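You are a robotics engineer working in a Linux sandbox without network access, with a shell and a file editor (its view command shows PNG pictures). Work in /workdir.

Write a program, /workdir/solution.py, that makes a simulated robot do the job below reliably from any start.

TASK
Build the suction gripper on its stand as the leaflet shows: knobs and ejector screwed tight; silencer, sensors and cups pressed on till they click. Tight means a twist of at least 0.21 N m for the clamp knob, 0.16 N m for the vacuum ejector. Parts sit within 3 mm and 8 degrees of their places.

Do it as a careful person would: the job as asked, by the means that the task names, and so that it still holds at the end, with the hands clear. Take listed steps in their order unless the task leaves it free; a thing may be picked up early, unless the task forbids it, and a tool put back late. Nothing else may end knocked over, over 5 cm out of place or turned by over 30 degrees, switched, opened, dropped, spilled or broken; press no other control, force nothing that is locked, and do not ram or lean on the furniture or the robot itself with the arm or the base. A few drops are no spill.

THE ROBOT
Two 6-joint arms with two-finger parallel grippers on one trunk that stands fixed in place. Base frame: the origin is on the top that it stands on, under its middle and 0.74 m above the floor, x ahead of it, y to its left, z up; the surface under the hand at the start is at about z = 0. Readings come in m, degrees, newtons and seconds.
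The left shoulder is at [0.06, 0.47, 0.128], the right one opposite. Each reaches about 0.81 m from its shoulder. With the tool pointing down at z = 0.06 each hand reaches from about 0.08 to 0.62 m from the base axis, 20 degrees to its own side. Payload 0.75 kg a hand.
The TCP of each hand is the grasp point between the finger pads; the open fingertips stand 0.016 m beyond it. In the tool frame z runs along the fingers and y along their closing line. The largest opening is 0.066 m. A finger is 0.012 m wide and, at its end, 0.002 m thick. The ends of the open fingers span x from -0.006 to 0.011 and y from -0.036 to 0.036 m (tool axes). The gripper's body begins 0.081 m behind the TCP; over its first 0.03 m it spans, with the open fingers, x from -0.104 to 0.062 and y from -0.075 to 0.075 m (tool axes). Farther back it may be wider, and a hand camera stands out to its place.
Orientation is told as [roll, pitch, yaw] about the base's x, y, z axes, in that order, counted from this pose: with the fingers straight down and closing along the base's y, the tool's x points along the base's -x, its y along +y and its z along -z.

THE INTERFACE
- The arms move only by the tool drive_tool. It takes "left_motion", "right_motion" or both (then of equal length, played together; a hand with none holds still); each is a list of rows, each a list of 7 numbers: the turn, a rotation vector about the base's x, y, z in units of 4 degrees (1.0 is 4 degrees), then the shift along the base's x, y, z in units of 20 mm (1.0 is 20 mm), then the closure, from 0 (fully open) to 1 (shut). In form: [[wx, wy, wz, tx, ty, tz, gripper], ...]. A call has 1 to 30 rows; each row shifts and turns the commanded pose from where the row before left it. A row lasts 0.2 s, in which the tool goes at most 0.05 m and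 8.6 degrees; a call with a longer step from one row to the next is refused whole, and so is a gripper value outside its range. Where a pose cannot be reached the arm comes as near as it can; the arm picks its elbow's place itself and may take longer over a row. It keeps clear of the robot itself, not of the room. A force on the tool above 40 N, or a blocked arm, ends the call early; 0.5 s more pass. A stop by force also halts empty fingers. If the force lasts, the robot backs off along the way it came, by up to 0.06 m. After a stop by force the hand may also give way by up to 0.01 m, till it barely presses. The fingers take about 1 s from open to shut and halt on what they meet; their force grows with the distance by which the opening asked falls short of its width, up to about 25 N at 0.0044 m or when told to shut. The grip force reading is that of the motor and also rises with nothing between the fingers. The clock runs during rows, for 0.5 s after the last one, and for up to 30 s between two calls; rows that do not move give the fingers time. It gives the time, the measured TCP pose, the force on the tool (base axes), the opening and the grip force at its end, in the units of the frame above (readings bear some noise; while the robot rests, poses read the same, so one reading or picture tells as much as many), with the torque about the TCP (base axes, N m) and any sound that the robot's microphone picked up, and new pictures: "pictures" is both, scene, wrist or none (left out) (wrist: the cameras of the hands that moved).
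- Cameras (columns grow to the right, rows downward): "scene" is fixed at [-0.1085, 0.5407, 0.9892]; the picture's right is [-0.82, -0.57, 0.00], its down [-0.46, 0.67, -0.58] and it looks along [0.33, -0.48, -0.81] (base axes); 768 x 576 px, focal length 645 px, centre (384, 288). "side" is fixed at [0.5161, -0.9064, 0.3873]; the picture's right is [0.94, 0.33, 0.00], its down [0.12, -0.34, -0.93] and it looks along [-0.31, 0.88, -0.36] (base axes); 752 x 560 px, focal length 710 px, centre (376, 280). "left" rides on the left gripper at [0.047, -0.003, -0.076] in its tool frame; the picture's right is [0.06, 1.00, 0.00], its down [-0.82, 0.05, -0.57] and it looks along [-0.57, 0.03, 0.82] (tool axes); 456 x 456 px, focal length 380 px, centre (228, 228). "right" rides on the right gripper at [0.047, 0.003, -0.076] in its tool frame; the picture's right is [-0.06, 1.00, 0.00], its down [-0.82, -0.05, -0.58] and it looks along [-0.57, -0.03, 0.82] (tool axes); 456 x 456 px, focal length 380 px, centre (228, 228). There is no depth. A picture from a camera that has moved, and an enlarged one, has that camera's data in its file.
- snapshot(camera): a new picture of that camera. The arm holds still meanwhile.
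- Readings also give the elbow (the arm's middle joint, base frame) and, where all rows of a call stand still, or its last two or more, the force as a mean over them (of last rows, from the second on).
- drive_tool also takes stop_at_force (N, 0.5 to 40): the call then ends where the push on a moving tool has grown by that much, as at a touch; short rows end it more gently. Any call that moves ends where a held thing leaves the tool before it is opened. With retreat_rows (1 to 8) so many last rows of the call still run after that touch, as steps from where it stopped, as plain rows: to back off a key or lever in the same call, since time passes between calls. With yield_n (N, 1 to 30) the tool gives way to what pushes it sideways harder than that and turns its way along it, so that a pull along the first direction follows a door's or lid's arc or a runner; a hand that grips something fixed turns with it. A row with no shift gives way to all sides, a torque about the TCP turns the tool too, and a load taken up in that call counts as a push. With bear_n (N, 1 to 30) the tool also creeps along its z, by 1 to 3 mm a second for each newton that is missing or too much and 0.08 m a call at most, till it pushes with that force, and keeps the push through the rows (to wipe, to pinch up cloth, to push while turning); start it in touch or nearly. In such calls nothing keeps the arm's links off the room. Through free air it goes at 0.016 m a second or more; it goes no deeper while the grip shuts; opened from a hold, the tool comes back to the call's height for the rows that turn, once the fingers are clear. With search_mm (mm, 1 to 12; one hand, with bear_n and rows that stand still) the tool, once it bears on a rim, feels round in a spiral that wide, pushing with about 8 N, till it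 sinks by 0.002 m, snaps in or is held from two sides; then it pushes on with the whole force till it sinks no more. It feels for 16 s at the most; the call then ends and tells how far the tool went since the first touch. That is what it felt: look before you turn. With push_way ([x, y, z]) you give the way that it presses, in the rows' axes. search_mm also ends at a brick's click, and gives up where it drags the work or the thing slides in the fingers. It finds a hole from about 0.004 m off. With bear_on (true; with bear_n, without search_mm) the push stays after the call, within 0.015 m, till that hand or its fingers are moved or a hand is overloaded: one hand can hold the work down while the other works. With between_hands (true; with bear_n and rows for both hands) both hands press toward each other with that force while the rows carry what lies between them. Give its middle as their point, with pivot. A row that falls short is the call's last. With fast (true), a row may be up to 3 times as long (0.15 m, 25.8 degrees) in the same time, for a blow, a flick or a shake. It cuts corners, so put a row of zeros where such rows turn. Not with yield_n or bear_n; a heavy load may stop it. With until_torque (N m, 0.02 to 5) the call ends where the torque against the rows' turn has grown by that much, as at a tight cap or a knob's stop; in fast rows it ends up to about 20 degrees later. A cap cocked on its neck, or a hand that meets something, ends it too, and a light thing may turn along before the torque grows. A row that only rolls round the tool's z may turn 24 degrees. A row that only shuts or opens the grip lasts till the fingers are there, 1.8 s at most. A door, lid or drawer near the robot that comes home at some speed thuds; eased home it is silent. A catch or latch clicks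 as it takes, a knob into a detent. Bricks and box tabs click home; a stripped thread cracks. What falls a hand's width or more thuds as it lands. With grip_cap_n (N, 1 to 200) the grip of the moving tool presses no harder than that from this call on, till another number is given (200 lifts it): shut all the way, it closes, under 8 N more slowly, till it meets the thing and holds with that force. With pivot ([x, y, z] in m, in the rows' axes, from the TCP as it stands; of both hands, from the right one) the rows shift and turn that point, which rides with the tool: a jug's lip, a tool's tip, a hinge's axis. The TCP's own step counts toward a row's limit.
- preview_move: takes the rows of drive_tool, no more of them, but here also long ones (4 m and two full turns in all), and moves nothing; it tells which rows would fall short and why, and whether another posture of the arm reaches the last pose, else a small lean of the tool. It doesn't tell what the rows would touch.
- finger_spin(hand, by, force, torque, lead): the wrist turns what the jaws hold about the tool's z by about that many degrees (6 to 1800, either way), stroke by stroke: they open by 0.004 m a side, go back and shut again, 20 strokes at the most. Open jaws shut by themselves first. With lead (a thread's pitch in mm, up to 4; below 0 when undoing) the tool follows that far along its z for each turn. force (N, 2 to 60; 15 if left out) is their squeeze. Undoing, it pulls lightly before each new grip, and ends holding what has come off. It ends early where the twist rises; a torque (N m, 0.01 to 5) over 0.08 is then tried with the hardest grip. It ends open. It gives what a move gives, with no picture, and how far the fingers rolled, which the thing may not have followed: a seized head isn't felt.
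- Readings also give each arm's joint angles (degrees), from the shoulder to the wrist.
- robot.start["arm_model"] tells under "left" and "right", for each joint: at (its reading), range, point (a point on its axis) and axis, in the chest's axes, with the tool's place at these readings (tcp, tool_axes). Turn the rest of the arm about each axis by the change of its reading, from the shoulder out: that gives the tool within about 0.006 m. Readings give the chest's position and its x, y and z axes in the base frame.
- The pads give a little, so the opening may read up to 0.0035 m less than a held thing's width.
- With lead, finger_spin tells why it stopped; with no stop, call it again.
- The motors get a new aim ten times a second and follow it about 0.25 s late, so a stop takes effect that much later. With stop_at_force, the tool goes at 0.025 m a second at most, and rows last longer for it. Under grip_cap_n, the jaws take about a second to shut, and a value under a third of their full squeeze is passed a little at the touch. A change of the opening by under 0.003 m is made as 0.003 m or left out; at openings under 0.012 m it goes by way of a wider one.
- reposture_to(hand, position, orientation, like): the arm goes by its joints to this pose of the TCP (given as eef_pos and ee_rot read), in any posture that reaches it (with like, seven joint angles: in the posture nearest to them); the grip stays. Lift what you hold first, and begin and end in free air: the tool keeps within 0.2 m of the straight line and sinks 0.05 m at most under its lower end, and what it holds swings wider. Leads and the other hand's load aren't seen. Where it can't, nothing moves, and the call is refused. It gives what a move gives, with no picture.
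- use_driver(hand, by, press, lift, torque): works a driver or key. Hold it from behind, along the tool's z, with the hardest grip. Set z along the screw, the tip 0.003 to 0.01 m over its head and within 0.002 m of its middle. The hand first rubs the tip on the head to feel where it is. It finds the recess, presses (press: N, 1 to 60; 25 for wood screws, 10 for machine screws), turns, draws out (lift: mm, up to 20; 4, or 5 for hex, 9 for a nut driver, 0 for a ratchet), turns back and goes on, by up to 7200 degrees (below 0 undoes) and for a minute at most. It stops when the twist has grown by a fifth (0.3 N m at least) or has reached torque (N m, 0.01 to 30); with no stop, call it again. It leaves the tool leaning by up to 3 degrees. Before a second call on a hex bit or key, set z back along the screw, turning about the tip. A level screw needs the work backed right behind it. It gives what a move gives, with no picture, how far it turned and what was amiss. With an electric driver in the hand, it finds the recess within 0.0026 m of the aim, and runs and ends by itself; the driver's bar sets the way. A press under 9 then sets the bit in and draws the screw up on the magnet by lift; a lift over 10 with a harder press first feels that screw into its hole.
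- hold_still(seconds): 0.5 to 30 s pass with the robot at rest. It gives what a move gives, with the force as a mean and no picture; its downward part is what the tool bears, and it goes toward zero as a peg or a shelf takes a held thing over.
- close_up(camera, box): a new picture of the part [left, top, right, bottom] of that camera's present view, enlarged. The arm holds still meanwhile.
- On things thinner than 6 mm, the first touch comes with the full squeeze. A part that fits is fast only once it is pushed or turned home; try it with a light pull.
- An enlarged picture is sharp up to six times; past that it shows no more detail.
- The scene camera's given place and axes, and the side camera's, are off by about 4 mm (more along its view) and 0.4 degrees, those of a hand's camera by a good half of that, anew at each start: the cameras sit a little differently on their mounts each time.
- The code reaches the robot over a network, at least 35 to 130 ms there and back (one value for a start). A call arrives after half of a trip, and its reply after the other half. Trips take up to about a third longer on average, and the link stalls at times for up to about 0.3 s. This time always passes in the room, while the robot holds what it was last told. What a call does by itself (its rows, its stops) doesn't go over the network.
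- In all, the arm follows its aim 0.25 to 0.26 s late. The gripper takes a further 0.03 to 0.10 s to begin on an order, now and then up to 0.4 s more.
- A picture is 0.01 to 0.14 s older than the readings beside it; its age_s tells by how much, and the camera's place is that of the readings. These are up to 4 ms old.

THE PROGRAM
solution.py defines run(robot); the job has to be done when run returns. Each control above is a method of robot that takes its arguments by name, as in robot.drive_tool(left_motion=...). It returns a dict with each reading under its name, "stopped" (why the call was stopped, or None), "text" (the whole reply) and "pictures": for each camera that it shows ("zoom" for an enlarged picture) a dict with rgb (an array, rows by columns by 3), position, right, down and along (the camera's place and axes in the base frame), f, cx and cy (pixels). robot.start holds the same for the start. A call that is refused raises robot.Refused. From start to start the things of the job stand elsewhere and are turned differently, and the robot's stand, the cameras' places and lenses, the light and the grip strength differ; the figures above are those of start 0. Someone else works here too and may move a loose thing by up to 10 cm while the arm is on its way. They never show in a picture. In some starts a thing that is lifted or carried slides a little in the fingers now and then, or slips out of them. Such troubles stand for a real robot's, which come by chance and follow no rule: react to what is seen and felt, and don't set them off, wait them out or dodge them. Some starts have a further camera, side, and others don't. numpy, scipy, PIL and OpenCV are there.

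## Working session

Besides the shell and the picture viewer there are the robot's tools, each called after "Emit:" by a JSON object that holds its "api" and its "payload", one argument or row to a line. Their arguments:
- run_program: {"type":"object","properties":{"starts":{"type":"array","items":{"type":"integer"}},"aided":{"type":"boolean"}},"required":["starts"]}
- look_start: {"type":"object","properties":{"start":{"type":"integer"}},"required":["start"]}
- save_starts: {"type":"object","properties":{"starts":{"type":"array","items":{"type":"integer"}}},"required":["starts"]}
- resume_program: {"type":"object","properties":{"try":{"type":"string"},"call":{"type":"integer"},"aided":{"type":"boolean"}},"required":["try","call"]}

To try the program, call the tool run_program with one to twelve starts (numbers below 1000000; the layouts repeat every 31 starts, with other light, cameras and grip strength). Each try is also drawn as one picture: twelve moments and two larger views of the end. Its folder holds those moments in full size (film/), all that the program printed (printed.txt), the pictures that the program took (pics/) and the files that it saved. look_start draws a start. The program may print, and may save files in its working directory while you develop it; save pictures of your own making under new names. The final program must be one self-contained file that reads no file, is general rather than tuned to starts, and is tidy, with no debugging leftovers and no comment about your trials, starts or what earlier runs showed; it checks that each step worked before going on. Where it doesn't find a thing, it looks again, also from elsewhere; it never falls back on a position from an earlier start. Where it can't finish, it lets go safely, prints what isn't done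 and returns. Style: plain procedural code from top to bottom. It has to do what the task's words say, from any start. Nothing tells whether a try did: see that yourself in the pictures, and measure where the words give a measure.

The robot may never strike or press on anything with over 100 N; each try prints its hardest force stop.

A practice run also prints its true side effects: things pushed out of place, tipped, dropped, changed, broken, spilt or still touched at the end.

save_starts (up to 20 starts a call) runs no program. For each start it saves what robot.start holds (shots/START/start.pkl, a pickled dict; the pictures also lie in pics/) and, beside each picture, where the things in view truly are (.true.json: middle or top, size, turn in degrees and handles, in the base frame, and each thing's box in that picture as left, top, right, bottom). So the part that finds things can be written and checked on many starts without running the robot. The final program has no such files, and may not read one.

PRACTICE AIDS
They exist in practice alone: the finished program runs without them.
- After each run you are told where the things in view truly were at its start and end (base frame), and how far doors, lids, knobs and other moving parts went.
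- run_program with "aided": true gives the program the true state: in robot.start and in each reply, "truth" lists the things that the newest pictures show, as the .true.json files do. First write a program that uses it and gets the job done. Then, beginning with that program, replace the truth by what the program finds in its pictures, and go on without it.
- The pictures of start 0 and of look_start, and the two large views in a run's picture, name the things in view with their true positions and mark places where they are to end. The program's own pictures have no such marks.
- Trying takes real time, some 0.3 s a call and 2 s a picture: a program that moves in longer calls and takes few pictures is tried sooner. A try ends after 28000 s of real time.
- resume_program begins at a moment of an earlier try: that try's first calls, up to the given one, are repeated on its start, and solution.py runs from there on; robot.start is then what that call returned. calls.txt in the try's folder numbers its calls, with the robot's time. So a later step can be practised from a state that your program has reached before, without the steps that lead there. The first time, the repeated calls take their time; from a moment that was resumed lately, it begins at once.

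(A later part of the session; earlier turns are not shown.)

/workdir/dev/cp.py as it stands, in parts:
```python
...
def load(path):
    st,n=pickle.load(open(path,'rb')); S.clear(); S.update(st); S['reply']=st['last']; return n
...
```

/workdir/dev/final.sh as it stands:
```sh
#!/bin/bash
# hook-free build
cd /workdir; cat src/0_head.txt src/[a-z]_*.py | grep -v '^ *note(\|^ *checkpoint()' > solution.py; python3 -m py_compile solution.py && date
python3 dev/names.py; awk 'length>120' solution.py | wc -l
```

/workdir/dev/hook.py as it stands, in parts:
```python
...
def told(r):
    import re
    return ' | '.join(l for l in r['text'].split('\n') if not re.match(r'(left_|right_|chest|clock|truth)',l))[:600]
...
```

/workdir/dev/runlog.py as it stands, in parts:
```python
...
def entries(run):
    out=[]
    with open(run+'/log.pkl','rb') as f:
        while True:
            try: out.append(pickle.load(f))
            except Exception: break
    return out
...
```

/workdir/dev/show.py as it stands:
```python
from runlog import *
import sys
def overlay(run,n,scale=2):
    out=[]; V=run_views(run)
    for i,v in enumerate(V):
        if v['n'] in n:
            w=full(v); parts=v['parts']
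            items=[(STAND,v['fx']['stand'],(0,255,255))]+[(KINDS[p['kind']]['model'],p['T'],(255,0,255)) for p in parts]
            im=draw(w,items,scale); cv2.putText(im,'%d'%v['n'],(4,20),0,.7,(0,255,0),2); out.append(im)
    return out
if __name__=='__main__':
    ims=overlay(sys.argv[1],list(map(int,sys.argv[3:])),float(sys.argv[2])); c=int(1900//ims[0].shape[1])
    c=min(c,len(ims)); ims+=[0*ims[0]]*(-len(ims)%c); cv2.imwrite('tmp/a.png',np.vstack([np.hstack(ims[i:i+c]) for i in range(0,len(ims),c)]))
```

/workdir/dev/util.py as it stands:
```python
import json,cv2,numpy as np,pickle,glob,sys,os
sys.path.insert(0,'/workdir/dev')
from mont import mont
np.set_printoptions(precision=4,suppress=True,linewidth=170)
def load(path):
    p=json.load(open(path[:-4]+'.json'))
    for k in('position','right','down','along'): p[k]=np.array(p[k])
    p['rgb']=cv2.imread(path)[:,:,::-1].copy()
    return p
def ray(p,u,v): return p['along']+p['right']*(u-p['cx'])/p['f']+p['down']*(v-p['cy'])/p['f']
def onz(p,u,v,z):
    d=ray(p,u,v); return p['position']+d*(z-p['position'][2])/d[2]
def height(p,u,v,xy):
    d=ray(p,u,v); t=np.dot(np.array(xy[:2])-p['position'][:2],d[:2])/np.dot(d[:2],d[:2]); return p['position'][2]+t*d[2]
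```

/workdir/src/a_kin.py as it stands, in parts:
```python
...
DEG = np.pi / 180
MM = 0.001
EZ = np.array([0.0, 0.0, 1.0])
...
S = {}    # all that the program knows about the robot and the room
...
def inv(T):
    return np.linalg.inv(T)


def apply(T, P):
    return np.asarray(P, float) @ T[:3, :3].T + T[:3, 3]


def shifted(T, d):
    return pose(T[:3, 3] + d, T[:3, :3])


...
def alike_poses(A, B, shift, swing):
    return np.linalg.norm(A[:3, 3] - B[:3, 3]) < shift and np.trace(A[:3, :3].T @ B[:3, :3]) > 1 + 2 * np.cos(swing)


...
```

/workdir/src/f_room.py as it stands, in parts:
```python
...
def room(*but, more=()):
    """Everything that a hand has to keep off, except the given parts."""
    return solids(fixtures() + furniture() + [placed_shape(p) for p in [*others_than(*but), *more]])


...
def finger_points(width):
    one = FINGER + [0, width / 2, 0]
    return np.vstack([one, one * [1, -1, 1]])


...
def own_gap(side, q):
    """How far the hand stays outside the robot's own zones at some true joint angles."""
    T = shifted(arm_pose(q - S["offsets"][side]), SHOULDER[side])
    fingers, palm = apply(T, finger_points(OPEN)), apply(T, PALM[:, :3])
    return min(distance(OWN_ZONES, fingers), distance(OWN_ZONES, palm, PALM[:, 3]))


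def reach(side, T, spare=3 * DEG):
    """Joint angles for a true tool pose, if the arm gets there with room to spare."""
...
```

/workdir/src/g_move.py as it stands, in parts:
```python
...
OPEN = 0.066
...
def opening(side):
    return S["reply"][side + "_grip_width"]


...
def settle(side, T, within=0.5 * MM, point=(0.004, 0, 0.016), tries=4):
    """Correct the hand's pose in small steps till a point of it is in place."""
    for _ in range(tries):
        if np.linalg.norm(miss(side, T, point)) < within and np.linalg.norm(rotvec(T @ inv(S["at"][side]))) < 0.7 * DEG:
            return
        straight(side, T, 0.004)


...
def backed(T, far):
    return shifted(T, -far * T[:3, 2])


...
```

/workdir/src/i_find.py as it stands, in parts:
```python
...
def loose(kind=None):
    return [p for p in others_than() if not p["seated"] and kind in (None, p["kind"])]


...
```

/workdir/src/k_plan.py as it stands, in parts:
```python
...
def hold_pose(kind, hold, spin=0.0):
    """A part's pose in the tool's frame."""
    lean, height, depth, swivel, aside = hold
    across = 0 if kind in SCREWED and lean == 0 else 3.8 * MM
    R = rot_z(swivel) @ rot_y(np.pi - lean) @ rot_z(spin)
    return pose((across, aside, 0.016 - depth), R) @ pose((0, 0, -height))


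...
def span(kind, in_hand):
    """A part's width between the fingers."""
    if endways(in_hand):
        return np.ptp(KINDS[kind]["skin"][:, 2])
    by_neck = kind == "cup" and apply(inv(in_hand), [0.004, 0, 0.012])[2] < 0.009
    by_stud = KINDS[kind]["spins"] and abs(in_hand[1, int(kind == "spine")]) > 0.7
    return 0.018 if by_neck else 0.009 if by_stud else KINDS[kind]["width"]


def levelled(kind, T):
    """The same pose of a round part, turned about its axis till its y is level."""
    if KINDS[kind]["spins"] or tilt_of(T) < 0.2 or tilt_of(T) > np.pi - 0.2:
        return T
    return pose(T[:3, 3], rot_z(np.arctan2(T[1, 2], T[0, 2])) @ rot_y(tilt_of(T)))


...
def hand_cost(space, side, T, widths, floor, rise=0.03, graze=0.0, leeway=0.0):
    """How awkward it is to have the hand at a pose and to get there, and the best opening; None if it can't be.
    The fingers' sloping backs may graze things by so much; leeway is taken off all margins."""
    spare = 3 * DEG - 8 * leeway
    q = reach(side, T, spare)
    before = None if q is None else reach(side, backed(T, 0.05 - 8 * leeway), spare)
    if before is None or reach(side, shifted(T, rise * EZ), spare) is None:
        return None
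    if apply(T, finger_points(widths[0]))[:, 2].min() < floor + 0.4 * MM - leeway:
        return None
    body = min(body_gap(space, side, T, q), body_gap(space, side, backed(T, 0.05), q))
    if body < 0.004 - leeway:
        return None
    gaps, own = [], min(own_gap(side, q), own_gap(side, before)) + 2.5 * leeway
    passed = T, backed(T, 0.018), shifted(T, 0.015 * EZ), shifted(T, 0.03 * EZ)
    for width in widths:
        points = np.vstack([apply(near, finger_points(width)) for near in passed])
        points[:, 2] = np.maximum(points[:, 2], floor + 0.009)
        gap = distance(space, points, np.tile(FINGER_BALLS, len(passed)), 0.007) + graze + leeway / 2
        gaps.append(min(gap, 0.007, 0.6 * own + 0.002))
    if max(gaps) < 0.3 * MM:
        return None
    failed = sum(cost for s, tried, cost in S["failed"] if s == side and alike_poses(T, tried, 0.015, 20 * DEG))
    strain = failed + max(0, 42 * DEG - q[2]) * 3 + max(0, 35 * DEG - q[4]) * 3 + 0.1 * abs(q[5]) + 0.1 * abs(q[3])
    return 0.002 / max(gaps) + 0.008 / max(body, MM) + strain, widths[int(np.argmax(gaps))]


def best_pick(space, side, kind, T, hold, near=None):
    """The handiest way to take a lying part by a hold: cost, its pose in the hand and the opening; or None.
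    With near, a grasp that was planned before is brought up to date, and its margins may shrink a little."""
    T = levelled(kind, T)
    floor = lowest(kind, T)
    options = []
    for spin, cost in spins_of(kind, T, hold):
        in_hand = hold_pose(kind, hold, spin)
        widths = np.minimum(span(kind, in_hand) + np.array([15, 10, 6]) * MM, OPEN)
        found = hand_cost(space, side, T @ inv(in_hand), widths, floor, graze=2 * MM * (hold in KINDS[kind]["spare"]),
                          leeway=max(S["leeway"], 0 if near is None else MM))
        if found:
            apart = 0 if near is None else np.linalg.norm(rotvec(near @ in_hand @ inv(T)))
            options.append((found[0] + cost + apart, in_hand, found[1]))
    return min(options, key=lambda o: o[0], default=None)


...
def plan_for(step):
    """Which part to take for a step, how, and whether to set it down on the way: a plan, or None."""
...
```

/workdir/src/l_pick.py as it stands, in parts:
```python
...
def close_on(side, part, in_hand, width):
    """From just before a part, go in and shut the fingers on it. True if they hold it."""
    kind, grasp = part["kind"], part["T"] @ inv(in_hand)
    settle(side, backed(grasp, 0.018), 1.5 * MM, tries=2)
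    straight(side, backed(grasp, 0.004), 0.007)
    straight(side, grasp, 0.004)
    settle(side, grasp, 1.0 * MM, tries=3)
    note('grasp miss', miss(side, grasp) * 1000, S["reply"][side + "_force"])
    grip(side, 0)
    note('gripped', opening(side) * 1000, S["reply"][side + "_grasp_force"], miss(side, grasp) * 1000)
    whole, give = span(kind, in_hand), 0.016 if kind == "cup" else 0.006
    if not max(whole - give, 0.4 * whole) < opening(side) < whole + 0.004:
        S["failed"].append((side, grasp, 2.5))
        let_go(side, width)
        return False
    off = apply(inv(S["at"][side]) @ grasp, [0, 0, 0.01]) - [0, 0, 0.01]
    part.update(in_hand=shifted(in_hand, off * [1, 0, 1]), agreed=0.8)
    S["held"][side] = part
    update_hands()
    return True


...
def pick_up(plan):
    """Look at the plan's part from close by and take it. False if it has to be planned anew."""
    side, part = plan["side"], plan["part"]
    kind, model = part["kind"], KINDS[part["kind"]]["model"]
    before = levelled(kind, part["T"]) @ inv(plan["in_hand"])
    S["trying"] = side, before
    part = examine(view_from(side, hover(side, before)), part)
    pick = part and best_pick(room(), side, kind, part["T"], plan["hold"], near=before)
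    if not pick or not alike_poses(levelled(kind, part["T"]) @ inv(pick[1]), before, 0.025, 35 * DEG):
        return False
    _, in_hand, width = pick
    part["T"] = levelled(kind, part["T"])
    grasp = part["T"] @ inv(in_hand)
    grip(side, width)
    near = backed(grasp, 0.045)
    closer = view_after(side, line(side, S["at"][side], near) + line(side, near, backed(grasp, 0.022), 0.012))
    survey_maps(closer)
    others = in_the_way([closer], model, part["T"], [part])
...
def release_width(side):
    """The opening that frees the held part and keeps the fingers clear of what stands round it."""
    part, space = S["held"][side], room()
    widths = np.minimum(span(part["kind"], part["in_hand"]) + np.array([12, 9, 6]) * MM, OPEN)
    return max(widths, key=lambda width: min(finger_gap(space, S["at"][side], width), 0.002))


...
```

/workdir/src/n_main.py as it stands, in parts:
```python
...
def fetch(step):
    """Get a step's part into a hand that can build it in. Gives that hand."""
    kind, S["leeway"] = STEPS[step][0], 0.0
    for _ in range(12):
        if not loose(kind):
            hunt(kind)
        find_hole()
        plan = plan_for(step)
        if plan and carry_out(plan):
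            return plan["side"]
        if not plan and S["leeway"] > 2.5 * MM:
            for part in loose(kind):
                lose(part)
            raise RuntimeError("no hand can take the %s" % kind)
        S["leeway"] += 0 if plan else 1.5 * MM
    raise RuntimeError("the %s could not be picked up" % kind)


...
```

```bash
cd /workdir; awk '$1>=490 && $1<=530' runs/031_start201/notes.txt | grep -v checkpoint | cut -c1-160 | head -30; echo; awk '$1>=1012 && $1<=1060' runs/031_start201/notes.txt | grep -v checkpoint | cut -c1-160; echo;  awk '$1>=815 && $1<=850' runs/031_start211/notes.txt | grep -v checkpoint | cut -c1-160
```

```text
 490  902.1 closer 0.71 [0.1, 0.18, -0.41] (np.float64(1.0), np.float64(0.9705882352941176))
 493  905.0 grasp miss [0.16, 0.42, -0.08] [0.6, -8.4, -1.3]
 494  906.5 gripped 27.0 24.9 [-0.25, 0.53, 0.11]
 495  907.9 feel ejector agree 0.659 shift [-0.2, 0.01, 0.33] turn [-0.09, -0.18, -0.1]
 496  912.6 feel ejector agree 0.649 shift [-0.01, 0.07, -0.02] turn [-0.17, -0.05, -0.2]
 499  915.8 down [-0.69, 1.65, -0.26] [-0.1, 0.7, 5.6]
 501  919.1 plan ejector left -50 0.008 7.36 [0.19, 0.02, 0.0]
 501  919.1 TROUBLE there is no clear way for the left arm
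 501  919.1 plan ejector left 45 0.008 8.11 [0.19, 0.02, 0.0]
 503  923.8 examine ejector [190.67, 58.17, 14.44] 89.612 merit 0.805 agree 0.638 0.639 moved [-1.4, 0.28, 0.48]
 505  927.0 closer 0.657 [0.4, 0.04, -0.46] (np.float64(1.0), np.float64(0.9705882352941176))
 511  932.9 grasp miss [0.36, -1.14, 1.08] [0.9, -3.2, -3.6]
 512  934.9 gripped 27.0 24.5 [-0.64, 0.01, 0.08]
 513  936.3 feel ejector agree 0.617 shift [-0.45, 0.06, -0.25] turn [-0.0, -0.71, -0.02]
 515  946.0 feel ejector agree 0.673 shift [-0.2, -0.02, 0.31] turn [-0.02, 0.06, -0.02]
 518  949.3 down [0.09, 0.43, 0.06] [-0.3, -0.8, 2.6]
 520  952.5 plan ejector left 0 0.011 1.22 False
 523  963.4 examine ejector [190.15, 18.91, 19.0] 0.541 merit 0.768 agree 0.591 0.589 moved [0.25, 0.7, -0.11]
 525  966.7 closer 0.668 [-0.18, -0.0, -0.01] (np.float64(1.0), np.float64(0.975))

1012 1700.5 SOUND drive_tool heard snap
1012 1700.5 press 16 [3.95, -6.53, 16.68] [-1.01, 1.42, -1.42] 1
1013 1702.3 press 0 [-0.15, -0.14, -0.09] [-0.32, -0.04, 1.28] 1
1016 1704.8 measure cup 0.852 1.0 [-0.66, 0.69, -0.38] [0.06, -0.13, -0.0]
1016 1704.8 === STEP 16 cup cpu 254.547 MB 120
1016 1704.8 plan cup right 0 0.009 1.67 False
1019 1715.5 examine cup [420.49, -25.17, 11.58] 0.738 merit 0.733 agree 0.951 0.951 moved [-0.21, 0.09, -0.31]
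1021 1719.0 closer 0.927 [-0.36, -0.16, 0.3] (np.float64(0.5625), np.float64(1.0))
1028 1725.9 grasp miss [0.7, 0.02, -0.61] [-3.8, -6.3, -1.0]
1029 1727.2 gripped 23.4 24.5 [0.66, -0.18, -1.42]
1030 1728.6 feel cup agree 0.863 shift [0.13, -0.03, 1.01] turn [0.21, 0.16, -0.13]
1032 1733.6 feel cup agree 0.636 shift [-0.81, -0.57, -1.68] turn [-0.25, -8.77, 1.07]
1032 1733.6 seat 0.831 242 [-0.09, 0.16, -0.09] [0.05, -0.06, 0.0]
1035 1736.7 feel cup agree 0.592 shift [-0.67, 0.07, -0.57] turn [-0.04, -3.51, -0.02]
1035 1736.7 seat 0.769 133 [0.57, 0.87, 0.01] [0.04, -0.01, 0.07]
1035 1736.7 TROUBLE a straight move is out of reach
1037 1741.2 feel cup agree 0.71 shift [-0.13, 0.06, 0.06] turn [0.01, -0.03, -0.01]
1040 1744.4 down [-0.41, 0.96, 1.6] [0.0, -1.5, 2.1]
1042 1747.6 plan cup right 0 0.009 1.17 False
1044 1751.8 examine cup [172.83, -4.61, 11.34] 0.679 merit 0.735 agree 0.946 0.946 moved [2.83, -4.61, -0.66]
1046 1755.1 closer 0.916 [-0.05, -0.28, -0.1] (np.float64(0.5), np.float64(1.0))
1049 1758.5 grasp miss [-0.54, 0.28, -0.03] [0.8, 0.3, 1.2]
1050 1759.7 gripped 22.7 24.9 [-0.52, 0.28, -0.52]
1051 1761.2 feel cup agree 0.865 shift [-0.25, 0.07, 0.22] turn [-0.0, 0.9, 1.56]
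1053 1764.3 feel cup agree 0.859 shift [-0.11, 0.01, 0.2] turn [-0.39, -0.27, 2.72]
1053 1764.3 seat 0.714 184 [-0.58, -1.25, -0.16] [0.02, -0.02, -0.05]
1056 1766.9 feel cup agree 0.919 shift [0.19, -0.04, -1.12] turn [-0.1, 0.18, 0.0]
1056 1766.9 seat 0.827 134 [0.1, 0.05, -0.07] [0.03, 0.06, 0.04]
1057 1768.2 at 4.0 [0.2, 0.15, 11.99] 0.164 1.4
1058 1769.4 lower 5.0 [0.49, 0.04, 7.49] [3.7, 8.3, 1.6]
1059 1770.4 lower 1.5 [0.15, 0.36, 4.87] [4.5, 9.4, 3.8]
1060 1771.6 lower 0.0 [0.02, -0.19, 0.77] [3.5, 6.8, 2.2]

 819 1308.7 touch left 0 [-0.15, -0.46, -0.34] [6.2, -10.4, 4.4]
 820 1310.5 press 12 [3.2, -6.13, 13.75] [0.1, 0.23, -0.3] 0
 821 1312.3 press 16 [3.43, -6.35, 16.88] [-0.09, 0.56, -0.69] 0
 822 1314.1 SOUND drive_tool heard snap
 822 1314.1 press 20 [-1.54, 3.14, 15.61] [-0.03, 0.54, -1.58] 1
 823 1315.9 press 0 [1.25, -2.73, 0.24] [0.0, 0.33, -0.8] 1
 826 1318.3 measure cup 0.96 1.0 [0.41, 0.68, -0.99] [1.44, -1.01, -0.0]
 826 1318.3 === STEP 16 cup cpu 76.412 MB 120
 826 1318.3 plan cup right 30 0.009 4.39 False
 829 1329.8 examine cup [78.62, -182.94, 12.84] 61.989 merit 0.69 agree 0.949 0.966 moved [8.72, -2.87, -4.43]
 831 1333.7 closer 0.99 [0.18, 0.22, -0.11] (np.float64(0.5), np.float64(1.0))
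 834 1336.7 grasp miss [0.57, -0.32, -0.73] [-1.3, -0.3, 2.6]
 835 1338.1 gripped 22.2 30.7 [-0.37, -0.57, -0.47]
 836 1339.5 feel cup agree 0.811 shift [-1.3, -0.1, 0.85] turn [-0.2, 1.83, 0.04]
 836 1339.5 TROUBLE there is no clear way for the right arm
 838 1346.8 feel cup agree 0.863 shift [-0.05, -0.16, 0.03] turn [-0.27, -0.13, 0.19]
 841 1349.9 down [-0.47, -0.17, 0.67] [-0.5, -3.4, 5.7]
 843 1353.3 plan cup left 0 0.009 1.13 False
 846 1364.5 examine cup [130.7, -59.62, 11.11] 0.359 merit 0.741 agree 0.97 0.968 moved [0.7, 0.38, -0.89]
 848 1367.7 closer 0.908 [-0.13, 0.47, -0.16] (np.float64(0.5), np.float64(1.0))
```

```bash
cd /workdir; awk '$1>=700 && $1<=760' runs/031_start188/notes.txt | grep -v checkpoint | cut -c1-170; echo; awk '$1>=745 && $1<=800' runs/031_start207/notes.txt | grep -v checkpoint | cut -c1-170
```

```text
 701 1133.0 measure spring 0.657 0.903 [-0.82, -0.13, 2.8] [0.05, 0.29, 0.0]
 701 1133.0 === STEP 13 cup cpu 78.283 MB 120
 701 1133.0 plan cup left 15 0.009 1.79 False
 704 1144.5 examine cup [110.29, -159.84, 11.56] 0.137 merit 0.748 agree 0.993 0.992 moved [0.19, -0.22, -0.48]
 706 1147.8 closer 0.996 [-0.22, -0.11, -0.13] (np.float64(0.5), np.float64(1.0))
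 713 1154.2 grasp miss [1.19, -0.97, 5.21] [1.8, -14.5, -0.6]
 714 1155.6 gripped 20.1 30.1 [1.33, -1.37, 6.22]
 715 1157.0 feel cup agree 0.218 shift [0.24, -0.0, 0.31] turn [0.0, -0.33, 0.0]
 718 1166.5 feel cup agree 0.183 shift [0.23, 0.05, 0.27] turn [0.09, -0.43, 0.03]
 718 1166.5 seat 0.954 61 [-0.0, -0.88, -0.0] [-0.13, 0.0, -0.01]
 721 1169.3 feel cup agree 0.179 shift [0.23, 0.05, 0.24] turn [0.06, -0.47, 0.02]
 721 1169.3 seat 0.939 52 [0.0, 0.19, -0.08] [-0.1, -0.01, -0.01]
 722 1170.6 at 4.0 [0.06, -0.67, 12.28] 0.31 1.6
 723 1171.4 at 2.8 [0.06, 0.2, 11.43] 0.145 0.2
 724 1172.6 lower 5.0 [-0.28, -0.45, 6.7] [4.1, -4.6, 3.6]
 725 1173.6 lower 1.5 [0.52, -0.31, 5.05] [4.7, -5.0, 6.8]
 726 1174.6 lower 0.0 [0.13, -0.15, 1.23] [0.9, -1.9, 2.1]
 728 1174.6 feel cup agree 0.984 shift [0.22, 0.12, -0.63] turn [0.28, -0.77, 0.08]
 728 1174.6 seat 0.889 48 [0.0, 0.06, -0.04] [-0.11, -0.0, -0.01]
 728 1174.6 seen 0 0.258 1.845 1.535 0.03
 731 1178.5 measure cup 0.054 0.5 [-0.17, -0.26, -1.47] [0.72, -0.54, 0.0]
 733 1181.4 measure cup 0.193 0.0 [-0.28, -0.24, 2.48] [-0.22, -2.54, -0.01]
 735 1187.2 measure cup 0.185 0.0 [0.15, -1.14, 6.45] [0.09, -1.31, 0.0]
 735 1187.2 GONE
 735 1187.2 plan cup right 30 0.009 3.19 False
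 738 1196.2 examine cup [298.74, -463.43, 12.29] 0.429 merit 0.748 agree 0.986 0.986 moved [-0.12, -0.04, 0.19]
 740 1199.3 closer 0.998 [-0.23, 0.08, -0.11] (np.float64(0.5), np.float64(1.0))
 743 1202.3 grasp miss [-0.04, -0.07, 0.36] [0.9, 0.8, 1.3]
 744 1203.7 gripped 22.0 29.8 [0.3, 0.2, 0.18]
 745 1205.1 feel cup agree 0.973 shift [-0.66, -0.29, 0.29] turn [-0.89, -0.13, 0.87]
 748 1213.2 feel cup agree 0.944 shift [-0.01, -0.33, -0.09] turn [-1.17, 0.3, 0.93]
 748 1213.2 seat 0.961 72 [0.28, 0.71, -0.0] [-0.01, -0.02, 0.05]
 751 1215.8 feel cup agree 0.959 shift [0.02, -0.25, -0.05] turn [-1.17, 0.2, 0.96]
 751 1215.8 seat 0.995 45 [-0.0, -0.15, 0.01] [-0.0, 0.0, -0.02]
 752 1216.8 at 4.0 [-0.25, 0.52, 9.41] 0.242 0.8
 753 1217.8 lower 5.0 [-0.5, 1.28, 6.38] [4.1, 12.8, 1.7]
 754 1218.8 lower 1.5 [-0.61, 1.24, 6.23] [4.6, 13.2, 4.0]
 755 1224.4 wobbled [2.23, -1.08, 6.54]
 758 1226.7 feel cup agree 0.779 shift [-0.47, -0.31, 0.21] turn [-2.21, -2.28, 2.48]
 758 1226.7 seat 0.995 56 [0.0, -0.0, -0.04] [-0.0, -0.02, -0.01]
 759 1228.5 at 4.0 [-0.01, 0.74, 6.91] 0.57 1.8
 760 1229.3 lower 5.0 [0.45, 0.09, 6.49] [5.0, 13.7, 2.1]

 750 1199.5 grasp miss [1.63, -2.03, 6.31] [1.0, -10.1, -1.0]
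 751 1200.8 gripped 19.7 32.7 [1.38, -1.32, 5.51]
 752 1202.2 feel cup agree 0.309 shift [-0.22, -0.07, -0.13] turn [-0.18, 1.78, 0.02]
 754 1205.4 feel cup agree 0.325 shift [0.37, 0.26, 0.3] turn [-0.81, 13.63, 0.13]
 754 1205.4 seat 0.739 125 [-1.08, 0.69, -0.18] [-0.17, -0.01, 0.48]
 757 1208.2 feel cup agree 0.34 shift [-0.52, 0.3, 0.14] turn [-0.04, -0.48, -0.06]
 757 1208.2 seat 0.767 80 [-0.16, 0.08, -0.19] [-0.05, -0.0, -0.04]
 758 1209.3 at 4.0 [-0.27, 0.4, 9.69] 0.092 1.3
 759 1210.3 lower 5.0 [-0.25, 0.26, 6.59] [7.2, -8.9, 2.0]
 760 1211.2 lower 1.5 [0.03, -0.07, 6.4] [5.4, -6.7, 3.8]
 761 1216.8 wobbled [0.31, -0.19, 6.62]
 764 1219.1 feel cup agree 0.361 shift [-0.27, 0.06, -0.13] turn [-0.01, 0.6, -0.01]
 764 1219.1 seat 0.799 88 [0.36, 0.05, -0.17] [-0.02, -0.01, -0.09]
 765 1220.3 at 4.0 [-1.69, 0.21, 13.77] 0.147 -3.0
 766 1221.2 at 2.8 [-0.83, -0.54, 11.47] 0.168 -1.4
 767 1222.0 at 2.0 [-0.18, -0.78, 11.27] 0.15 1.3
 768 1222.8 at 1.5 [0.82, 0.17, 9.68] 0.173 1.8
 769 1223.7 lower 5.0 [0.34, -0.13, 6.38] [4.5, -5.7, 7.8]
 770 1224.7 lower 1.5 [0.02, 0.24, 1.18] [2.1, -4.1, 2.3]
 771 1225.4 lower 0.0 [0.11, 0.13, -0.32] [4.3, -4.8, 6.2]
 773 1225.4 feel cup agree 0.849 shift [-0.49, 0.08, -0.95] turn [-0.18, -0.03, -0.02]
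 773 1225.4 seat 0.912 97 [-0.08, -0.21, -0.04] [0.01, 0.02, -0.11]
 773 1225.4 seen 1 0.355 0.506 0.379 0.03
 776 1229.3 measure cup 0.127 0.375 [0.37, 0.5, -0.47] [0.0, 2.32, -0.0]
 778 1231.6 measure cup 0.147 0.0 [-0.37, 0.11, 4.46] [1.1, -0.45, -0.01]
 780 1234.1 measure cup 0.134 0.0 [-0.17, -0.58, 2.86] [-3.25, 1.33, -0.0]
 780 1234.1 GONE
 780 1234.1 plan cup right 15 0.009 1.79 False
 783 1242.8 examine cup [48.78, -239.58, 12.28] 0.371 merit 0.749 agree 0.991 0.989 moved [-0.19, -0.0, 0.39]
 785 1245.7 closer 0.993 [-0.07, 0.24, -0.14] (np.float64(0.5), np.float64(1.0))
 791 1251.2 grasp miss [0.34, 0.88, 0.49] [0.3, -3.7, -0.4]
 792 1252.5 gripped 21.3 33.3 [0.54, 0.57, 0.09]
 793 1253.9 feel cup agree 0.993 shift [0.16, -0.01, -0.27] turn [0.09, 0.47, -0.7]
 796 1263.7 feel cup agree 0.957 shift [0.4, 0.03, -0.68] turn [0.2, 0.91, -0.81]
 796 1263.7 seat 0.849 26 [0.42, -0.01, -0.0] [0.0, 0.12, -0.1]
 799 1266.3 feel cup agree 0.963 shift [0.1, 0.1, -0.27] turn [0.14, 0.46, -0.76]
 799 1266.3 seat 0.688 32 [-0.24, -0.11, -0.0] [-0.0, 0.06, 0.03]
 800 1267.2 at 4.0 [-0.01, 0.32, 13.22] 0.195 1.7
```

```bash
cd /workdir; python3 dev/show.py runs/031_start188 1 704 706 715 718 728 731 733 735; ls runs/031_start188/pics | awk -F_ '$1>=700 && $1<=740' | grep png | tr '\n' ' '
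```

```text
706_left.png 707_left.png 708_zoom.png 710_left.png 711_zoom.png 722_left.png 723_zoom.png 726_left.png 727_zoom.png 728_left.png 730_right.png 731_zoom.png 733_right.png 738_right.png 739_right.png 740_zoom.png 
```

View /workdir/tmp/a.png

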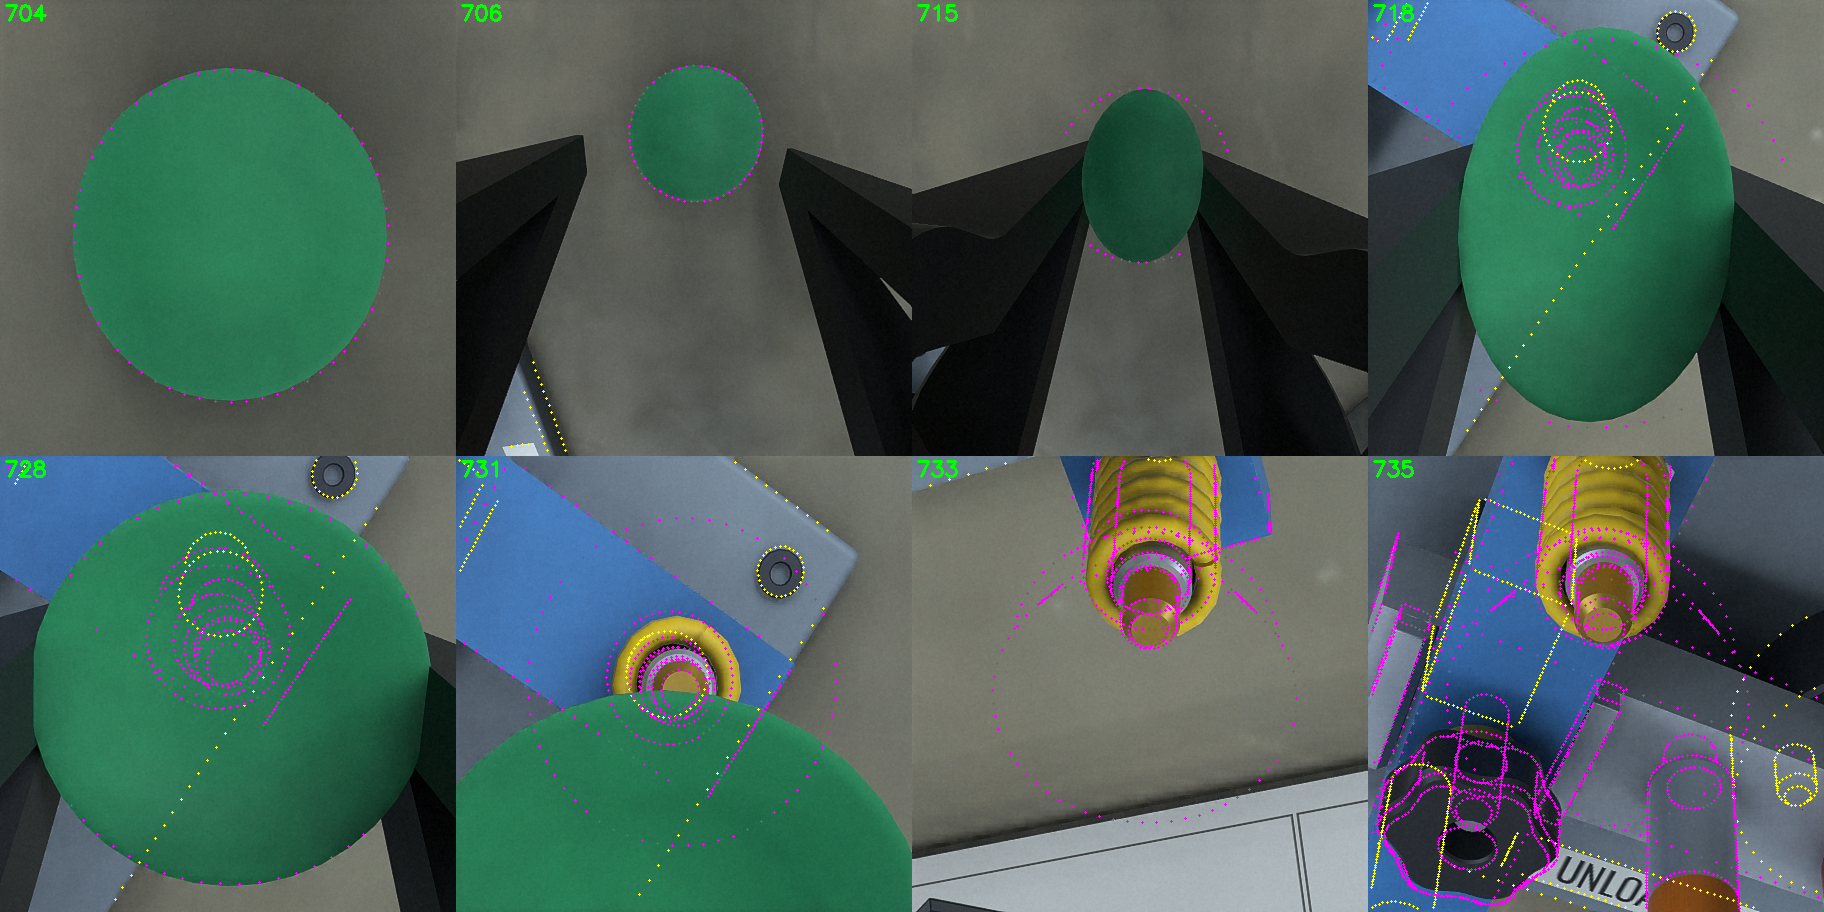

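```bash
cd /workdir/dev; awk '$1>=738 && $1<=750' ../runs/031_start207/notes.txt | grep -v checkpoint | cut -c1-170; cat > g1.py <<'E'
from runlog import *
import sys
r='/workdir/runs/'+sys.argv[1]; a,b=int(sys.argv[2]),int(sys.argv[3])
for e in entries(r):
    if e[0]=='call' and a<=e[1]<=b:
        _,n,name,k,rep,at,lead=e
        side='left' if 'left_motion' in k else 'right' if 'right_motion' in k else None
        if side:
            rows=np.array(k[side+'_motion'])
            print(n,side,len(rows),'cmd',(rows[:,3:6].sum(0)*20).round(1),'g',rows[-1,6].round(2),'at',(at[side][:3,3]*1000).round(1),'q',np.array(rep[side+'_joint angles']).round(1),'F',rep[side+'_force'],'w',rep[side+'_grip_width'],lead[side].round(1),rep['stopped'] or '', told(rep) if 'told' in dir() else '')
E
python3 g1.py 031_start188 705 715; python3 g1.py 031_start188 728 730; python3 g1.py 031_start207 743 752;  python3 g1.py 031_start207 773 776; cd ..; grep -h "grasp miss" runs/0{26,31}*/notes.txt | python3 -c "
import sys,re,numpy as np
a=np.array([[float(x) for x in re.findall(r'-?\d+\.\d+',l.split('miss')[1])][:3] for l in sys.stdin]); print(len(a),np.percentile(a[:,2],[0,1,5,50,95,99,100]),np.sort(a[:,2])[-8:])"
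```

```text
 738 1179.7 measure spring 0.625 0.903 [-1.19, -0.4, 2.53] [-0.1, 0.46, 0.0]
 738 1179.7 === STEP 13 cup cpu 54.774 MB 120
 738 1179.7 plan cup left 0 0.009 1.13 False
 741 1190.3 examine cup [109.63, -100.34, 11.79] 0.453 merit 0.74 agree 0.96 0.953 moved [-0.61, 0.36, -0.17]
 743 1193.5 closer 0.929 [-0.32, -0.08, -0.1] (np.float64(0.5625), np.float64(1.0))
 750 1199.5 grasp miss [1.63, -2.03, 6.31] [1.0, -10.1, -1.0]
705 left 2 cmd [ 1.3 -0.6  9.3] g 0.26 at [ 115.4 -138.8   92.1] q [ 82.7  47.2   0.   44.    6.9  73.3 156.6] F [0.7, 0.5, 0.1] w 0.049 [0. 0. 0. 0. 0. 0.]  
706 left 5 cmd [ -2.9 -11.6 -52.2] g 0.26 at [ 115.6 -148.9   46.3] q [ 82.9  51.8   0.   43.8   6.3  69.1 159.6] F [-0.7, 7.6, 0.0] w 0.049 [0. 0. 0. 0. 0. 0.]  
707 left 2 cmd [-2.6  0.8 -8.1] g 0.26 at [ 113.3 -150.4   43. ] q [ 83.2  51.9   0.   44.4   6.3  68.  159.5] F [1.1, -2.1, 2.6] w 0.049 [-1.   1.  -0.5  1.  -1.  -1. ]  
708 left 1 cmd [-0.8  0.2 -0.8] g 0.26 at [ 112.5 -149.8   41.5] q [ 83.2  51.9   0.   44.6   6.3  67.9 159.5] F [0.8, -2.0, 2.8] w 0.049 [-1.   1.   0.9  1.  -1.  -0.8]  
709 left 2 cmd [-0.4 -6.8 -9.4] g 0.26 at [ 112.2 -152.8   26.2] q [ 83.3  53.9   0.   43.7   6.3  67.2 159.5] F [-0.8, 10.2, -0.1] w 0.049 [-1.   1.   0.8  1.   0.3 -1. ]  
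710 left 1 cmd [-0.7 -1.6 -2.5] g 0.26 at [ 111.9 -156.5   24.3] q [ 83.4  54.8   0.   42.4   6.3  67.2 159.6] F [-1.5, 12.1, -0.9] w 0.049 [-1.  1. -1.  1. -1. -1.]  
711 left 1 cmd [-0.6  3.2  4.8] g 0.26 at [ 111.6 -155.5   23.2] q [ 83.4  54.8   0.   42.5   6.3  67.2 159.6] F [0.9, -8.2, 0.8] w 0.049 [-1.  1. -1.  1. -1. -1.]  
712 left 1 cmd [-0.3  1.1  0.4] g 0.26 at [ 111.  -152.3   17.7] q [ 83.4  54.8   0.   43.5   6.3  67.1 159.6] F [1.8, -13.2, -0.4] w 0.049 [-1. -1.  1.  1. -1. -1.]  
713 left 2 cmd [ 0.2 -1.9  6. ] g 0.26 at [ 110.  -153.7   19. ] q [ 83.6  54.3   0.   44.3   6.2  66.1 159.7] F [1.8, -14.5, -0.6] w 0.049 [-1.  -1.   1.   0.7 -1.  -0.7]  
714 left 2 cmd [ 0.7  0.6 -6.6] g 1.0 at [ 109.9 -153.3   18. ] q [ 83.6  54.2   0.   44.6   6.2  65.8 159.7] F [1.6, -7.9, 0.2] w 0.0201 [0. 0. 0. 0. 0. 0.]  
715 left 4 cmd [-0.5 -0.4 39.1] g 1.0 at [ 109.1 -151.9   46.6] q [ 83.6  53.    0.   41.4   6.2  70.5 160.2] F [0.5, -0.6, -3.0] w 0.02 [0. 0. 0. 0. 0. 0.]  
729 left 2 cmd [-0.3 -1.1  7.5] g 0.55 at [327.5  89.6 116.7] q [55.1 33.1  0.  63.9 -0.2 95.6 -5.2] F [1.9, -3.3, 0.2] w 0.031 [0. 0. 0. 0. 0. 0.]  
730 left 7 cmd [  6.6 -14.1  59.1] g 0.55 at [332.4  75.  181.5] q [ 55.6  37.4   0.   44.   -0.2 111.1  -5.3] F [-6.4, 8.7, -3.8] w 0.031 [0. 0. 0. 0. 0. 0.]  
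743 left 5 cmd [  1.    2.5 -48.7] g 0.26 at [ 112.6 -101.4   42.9] q [85.1 52.7  0.  41.8 -0.7 86.9 11. ] F [0.5, -5.5, 0.9] w 0.049 [0. 0. 0. 0. 0. 0.]  
744 left 1 cmd [-2.3 -4.  -1.7] g 0.26 at [ 112.5 -104.7   46.6] q [85.1 52.7  0.  41.1 -0.7 86.7 11. ] F [-0.1, -2.7, 0.8] w 0.049 [ 0.3 -0.6  1.   0.1 -1.  -1. ]  
745 left 1 cmd [-1.5  1.3 -2.5] g 0.26 at [ 112.2 -103.9   45.5] q [85.1 52.9  0.  41.  -0.7 87.  11.1] F [-0.7, 9.7, -1.0] w 0.049 [-1.   1.  -1.  -0.5 -0.3 -1. ]  
746 left 3 cmd [ -1.3   1.2 -18.8] g 0.26 at [ 111.6 -102.1   27.4] q [85.2 53.4  0.  43.6 -0.7 84.3 11.1] F [-0.6, 8.6, -1.1] w 0.049 [-1.  1. -1. -1.  1. -1.]  
747 left 1 cmd [-0.6 -3.8  0.9] g 0.26 at [ 110.7 -103.8   27.3] q [85.2 53.8  0.  42.8 -0.6 84.5 11.1] F [-0.6, 9.8, 0.4] w 0.049 [-1.   1.   1.  -1.  -1.  -0.9]  
748 left 1 cmd [-0.1  0.2 -1.6] g 0.26 at [ 109.3 -105.1   25.6] q [85.4 54.2  0.  42.3 -0.6 84.6 11.1] F [-0.9, 11.2, 0.3] w 0.049 [-1.   1.  -0.3 -0.2 -1.  -0.3]  
749 left 1 cmd [1.2 1.6 3.6] g 0.26 at [ 108.8 -103.1   21.5] q [85.4 54.2  0.  43.  -0.6 84.3 11.1] F [0.5, -9.6, -0.1] w 0.049 [-1.   1.  -0.   0.8 -1.   0.3]  
750 left 2 cmd [ 1.7 -1.2  6.9] g 0.26 at [ 108.8 -102.2   19.4] q [85.4 54.1  0.  43.6 -0.6 83.9 11. ] F [1.0, -10.1, -1.0] w 0.049 [ 0.4 -0.5  1.   1.  -1.   0.2]  
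751 left 2 cmd [-1.9  0.3 -6.2] g 1.0 at [ 109.  -102.9   20.2] q [85.4 54.1  0.  43.5 -0.7 83.8 11. ] F [0.7, -3.7, 0.3] w 0.0197 [0. 0. 0. 0. 0. 0.]  
752 left 4 cmd [-0.2 -0.8 38.7] g 1.0 at [ 109.1 -104.8   52.1] q [85.5 54.   0.  37.6 -0.7 89.9 11. ] F [0.3, -1.9, -3.3] w 0.0197 [0. 0. 0. 0. 0. 0.]  
774 left 2 cmd [ 0.6 -0.4  1.4] g 0.55 at [384.5  42.3 119.3] q [53.1 39.2  0.  52.  -0.8 89.8  7.6] F [-1.7, 1.6, 0.2] w 0.0309 [0. 0. 0. 0. 0. 0.]  
775 left 7 cmd [-0.8  0.8 60.5] g 0.55 at [384.6  43.  180.7] q [ 53.1  41.3   0.   36.3  -0.8 103.4   7.6] F [-6.1, 8.4, -3.5] w 0.0309 [0. 0. 0. 0. 0. 0.]  
564 [-5.85   -2.1625 -0.757   0.195   2.1155  3.5221  6.31  ] [2.98 3.4  3.73 4.16 4.36 4.67 5.21 6.31]
```

```bash
cd /workdir; python3 - <<'E'
def sub(f,a,b):
    f='src/'+f; s=open(f).read(); assert s.count(a)==1,(f,a,s.count(a)); open(f,'w').write(s.replace(a,b))
sub('k_plan.py','''by_neck = kind == "cup" and apply(inv(in_hand), [0.004, 0, 0.012])[2] < 0.009''','''by_neck = kind == "cup" and in_hand[2, 2] > 0.2 and apply(inv(in_hand), [0.004, 0, 0.012])[2] < 0.009''')
sub('k_plan.py','''        in_hand = hold_pose(kind, hold, spin)
        widths = np.minimum(span(kind, in_hand) + np.array([15, 10, 6]) * MM, OPEN)
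''','''        in_hand = hold_pose(kind, hold, spin)
        if near is not None and not alike_poses(T @ inv(in_hand), near, 0.025, 35 * DEG):
            continue
        widths = np.minimum(span(kind, in_hand) + np.array([15, 10, 6]) * MM, OPEN)
''')
sub('l_pick.py','''    if not pick or not alike_poses(levelled(kind, part["T"]) @ inv(pick[1]), before, 0.025, 35 * DEG):
''','''    if not pick:
''')
sub('l_pick.py','''    settle(side, grasp, 1.0 * MM, tries=3)
''','''    settle(side, grasp, 1.0 * MM, tries=3)
    settle(side, grasp, 2.5 * MM, tries=3)
''')
sub('l_pick.py','''    widths = np.minimum(span(part["kind"], part["in_hand"]) + np.array([12, 9, 6]) * MM, OPEN)
''','''    widths = np.minimum(max(span(part["kind"], part["in_hand"]), opening(side)) + np.array([12, 9, 6]) * MM, OPEN)
''')
E
cat > dev/s4.py <<'E'
from runlog import *
def note(*a): pass
r='/workdir/runs/031_start201'
for cp in (314,343):
    S.update(pickle.load(open(r+'/cp_%d.pkl'%cp,'rb'))[0])
    pl=plan_for(5); p=pl['part']; print(pl['side'],pl['hold'],pl['cost'])
    before=levelled('ejector',p['T'])@inv(pl['in_hand'])
    b=best_pick(room(),pl['side'],'ejector',p['T'],pl['hold'],near=before); print(b and b[0])
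E
cd dev; python3 s4.py
```

```text
Traceback (most recent call last):
  File "/workdir/dev/s4.py", line 6, in <module>
    pl=plan_for(5); p=pl['part']; print(pl['side'],pl['hold'],pl['cost'])
                      ~~^^^^^^^^
TypeError: 'NoneType' object is not subscriptable
```

```bash
cd /workdir/dev; sed -i 's/(314,343)/(343,)/' s4.py; python3 s4.py
```

```text
right (-0.8726646259971648, 0.016, 0.005, 0.0, 0.0) 35.44287356490164
None
```

```bash
cd /workdir/dev; cat >> s4.py <<'E'
    side=pl['side']; T=before; print(S['leeway'], T[:3,3], T[:3,2])
    for lw in (0,.001,.0015,.003):
        q=reach(side,T,3*DEG-8*lw); bf=reach(side,backed(T,.05-8*lw),3*DEG-8*lw)
        print(lw,hand_cost(room(),side,T,[.043,.038,.034],0,leeway=lw),own_gap(side,q),own_gap(side,bf),(q/DEG).round())
E
python3 s4.py
```

```text
right (-0.8726646259971648, 0.016, 0.005, 0.0, 0.0) 35.44287356490164
None
0.0 [0.1707 0.098  0.0202] [ 0.3352  0.5434 -0.7697]
0 (np.float64(27.453069878054812), 0.043) -0.0010261507848217145 -0.00249349282984836 [  85.   33.   92.  -43.   24. -119.]
0.001 None -0.0010261507848217145 -0.006214651976635338 [  85.   33.   92.  -43.   24. -119.]
0.0015 None -0.0010261507848217145 -0.009296569088277551 [  85.   33.   92.  -43.   24. -119.]
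0.003 (np.float64(24.187309131725236), 0.043) -0.0010261507848217145 -0.006093413972328441 [  85.   33.   92.  -43.   24. -119.]
```

```bash
cd /workdir; python3 - <<'E'
def sub(f,a,b):
    f='src/'+f; s=open(f).read(); assert s.count(a)==1,(f,a,s.count(a)); open(f,'w').write(s.replace(a,b))
sub('k_plan.py','''    before = None if q is None else reach(side, backed(T, 0.05 - 8 * leeway), spare)
    if before is None or reach(side, shifted(T, rise * EZ), spare) is None:
        return None
    if apply(T, finger_points(widths[0]))[:, 2].min() < floor + 0.4 * MM - leeway:
        return None
''','''    if q is None or reach(side, shifted(T, rise * EZ), spare) is None:
        return None
    befores = [reach(side, backed(T, far), spare) for far in {0.05, 0.05 - 8 * leeway}]
    befores = [before for before in befores if before is not None]
    if not befores or apply(T, finger_points(widths[0]))[:, 2].min() < floor + 0.4 * MM - leeway:
        return None
''')
sub('k_plan.py','''min(own_gap(side, q), own_gap(side, before)) + 2.5 * leeway''','''min(own_gap(side, q), max(own_gap(side, before) for before in befores)) + 2.5 * leeway''')
sub('n_main.py','''    for _ in range(12):
        if not loose(kind):''','''    for tries in range(12):
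        if not loose(kind):''')
sub('n_main.py','''        S["leeway"] += 0 if plan else 1.5 * MM
''','''        if not plan or tries % 4 == 3:
            S["leeway"] = min(S["leeway"] + 1.5 * MM, 3 * MM)
''')
sub('n_main.py','''    """Get a step's part into a hand that can build it in. Gives that hand."""''','''    """Get a step's part into a hand that can build it in, with ever smaller margins. Gives that hand."""''')
E
cd dev; python3 s4.py; cd ..; bash dev/final.sh
```

```text
right (-0.8726646259971648, 0.016, 0.005, 0.0, 0.0) 35.44287356490164
24.482113939749308
0.0 [0.1707 0.098  0.0202] [ 0.3352  0.5434 -0.7697]
0 (np.float64(27.453069878054812), 0.043) -0.0010261507848217145 -0.00249349282984836 [  85.   33.   92.  -43.   24. -119.]
0.001 (np.float64(24.482113939749308), 0.043) -0.0010261507848217145 -0.006214651976635338 [  85.   33.   92.  -43.   24. -119.]
0.0015 (np.float64(24.21030393576729), 0.043) -0.0010261507848217145 -0.009296569088277551 [  85.   33.   92.  -43.   24. -119.]
0.003 (np.float64(23.91066276783683), 0.038) -0.0010261507848217145 -0.006093413972328441 [  85.   33.   92.  -43.   24. -119.]
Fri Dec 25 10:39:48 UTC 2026
0
```

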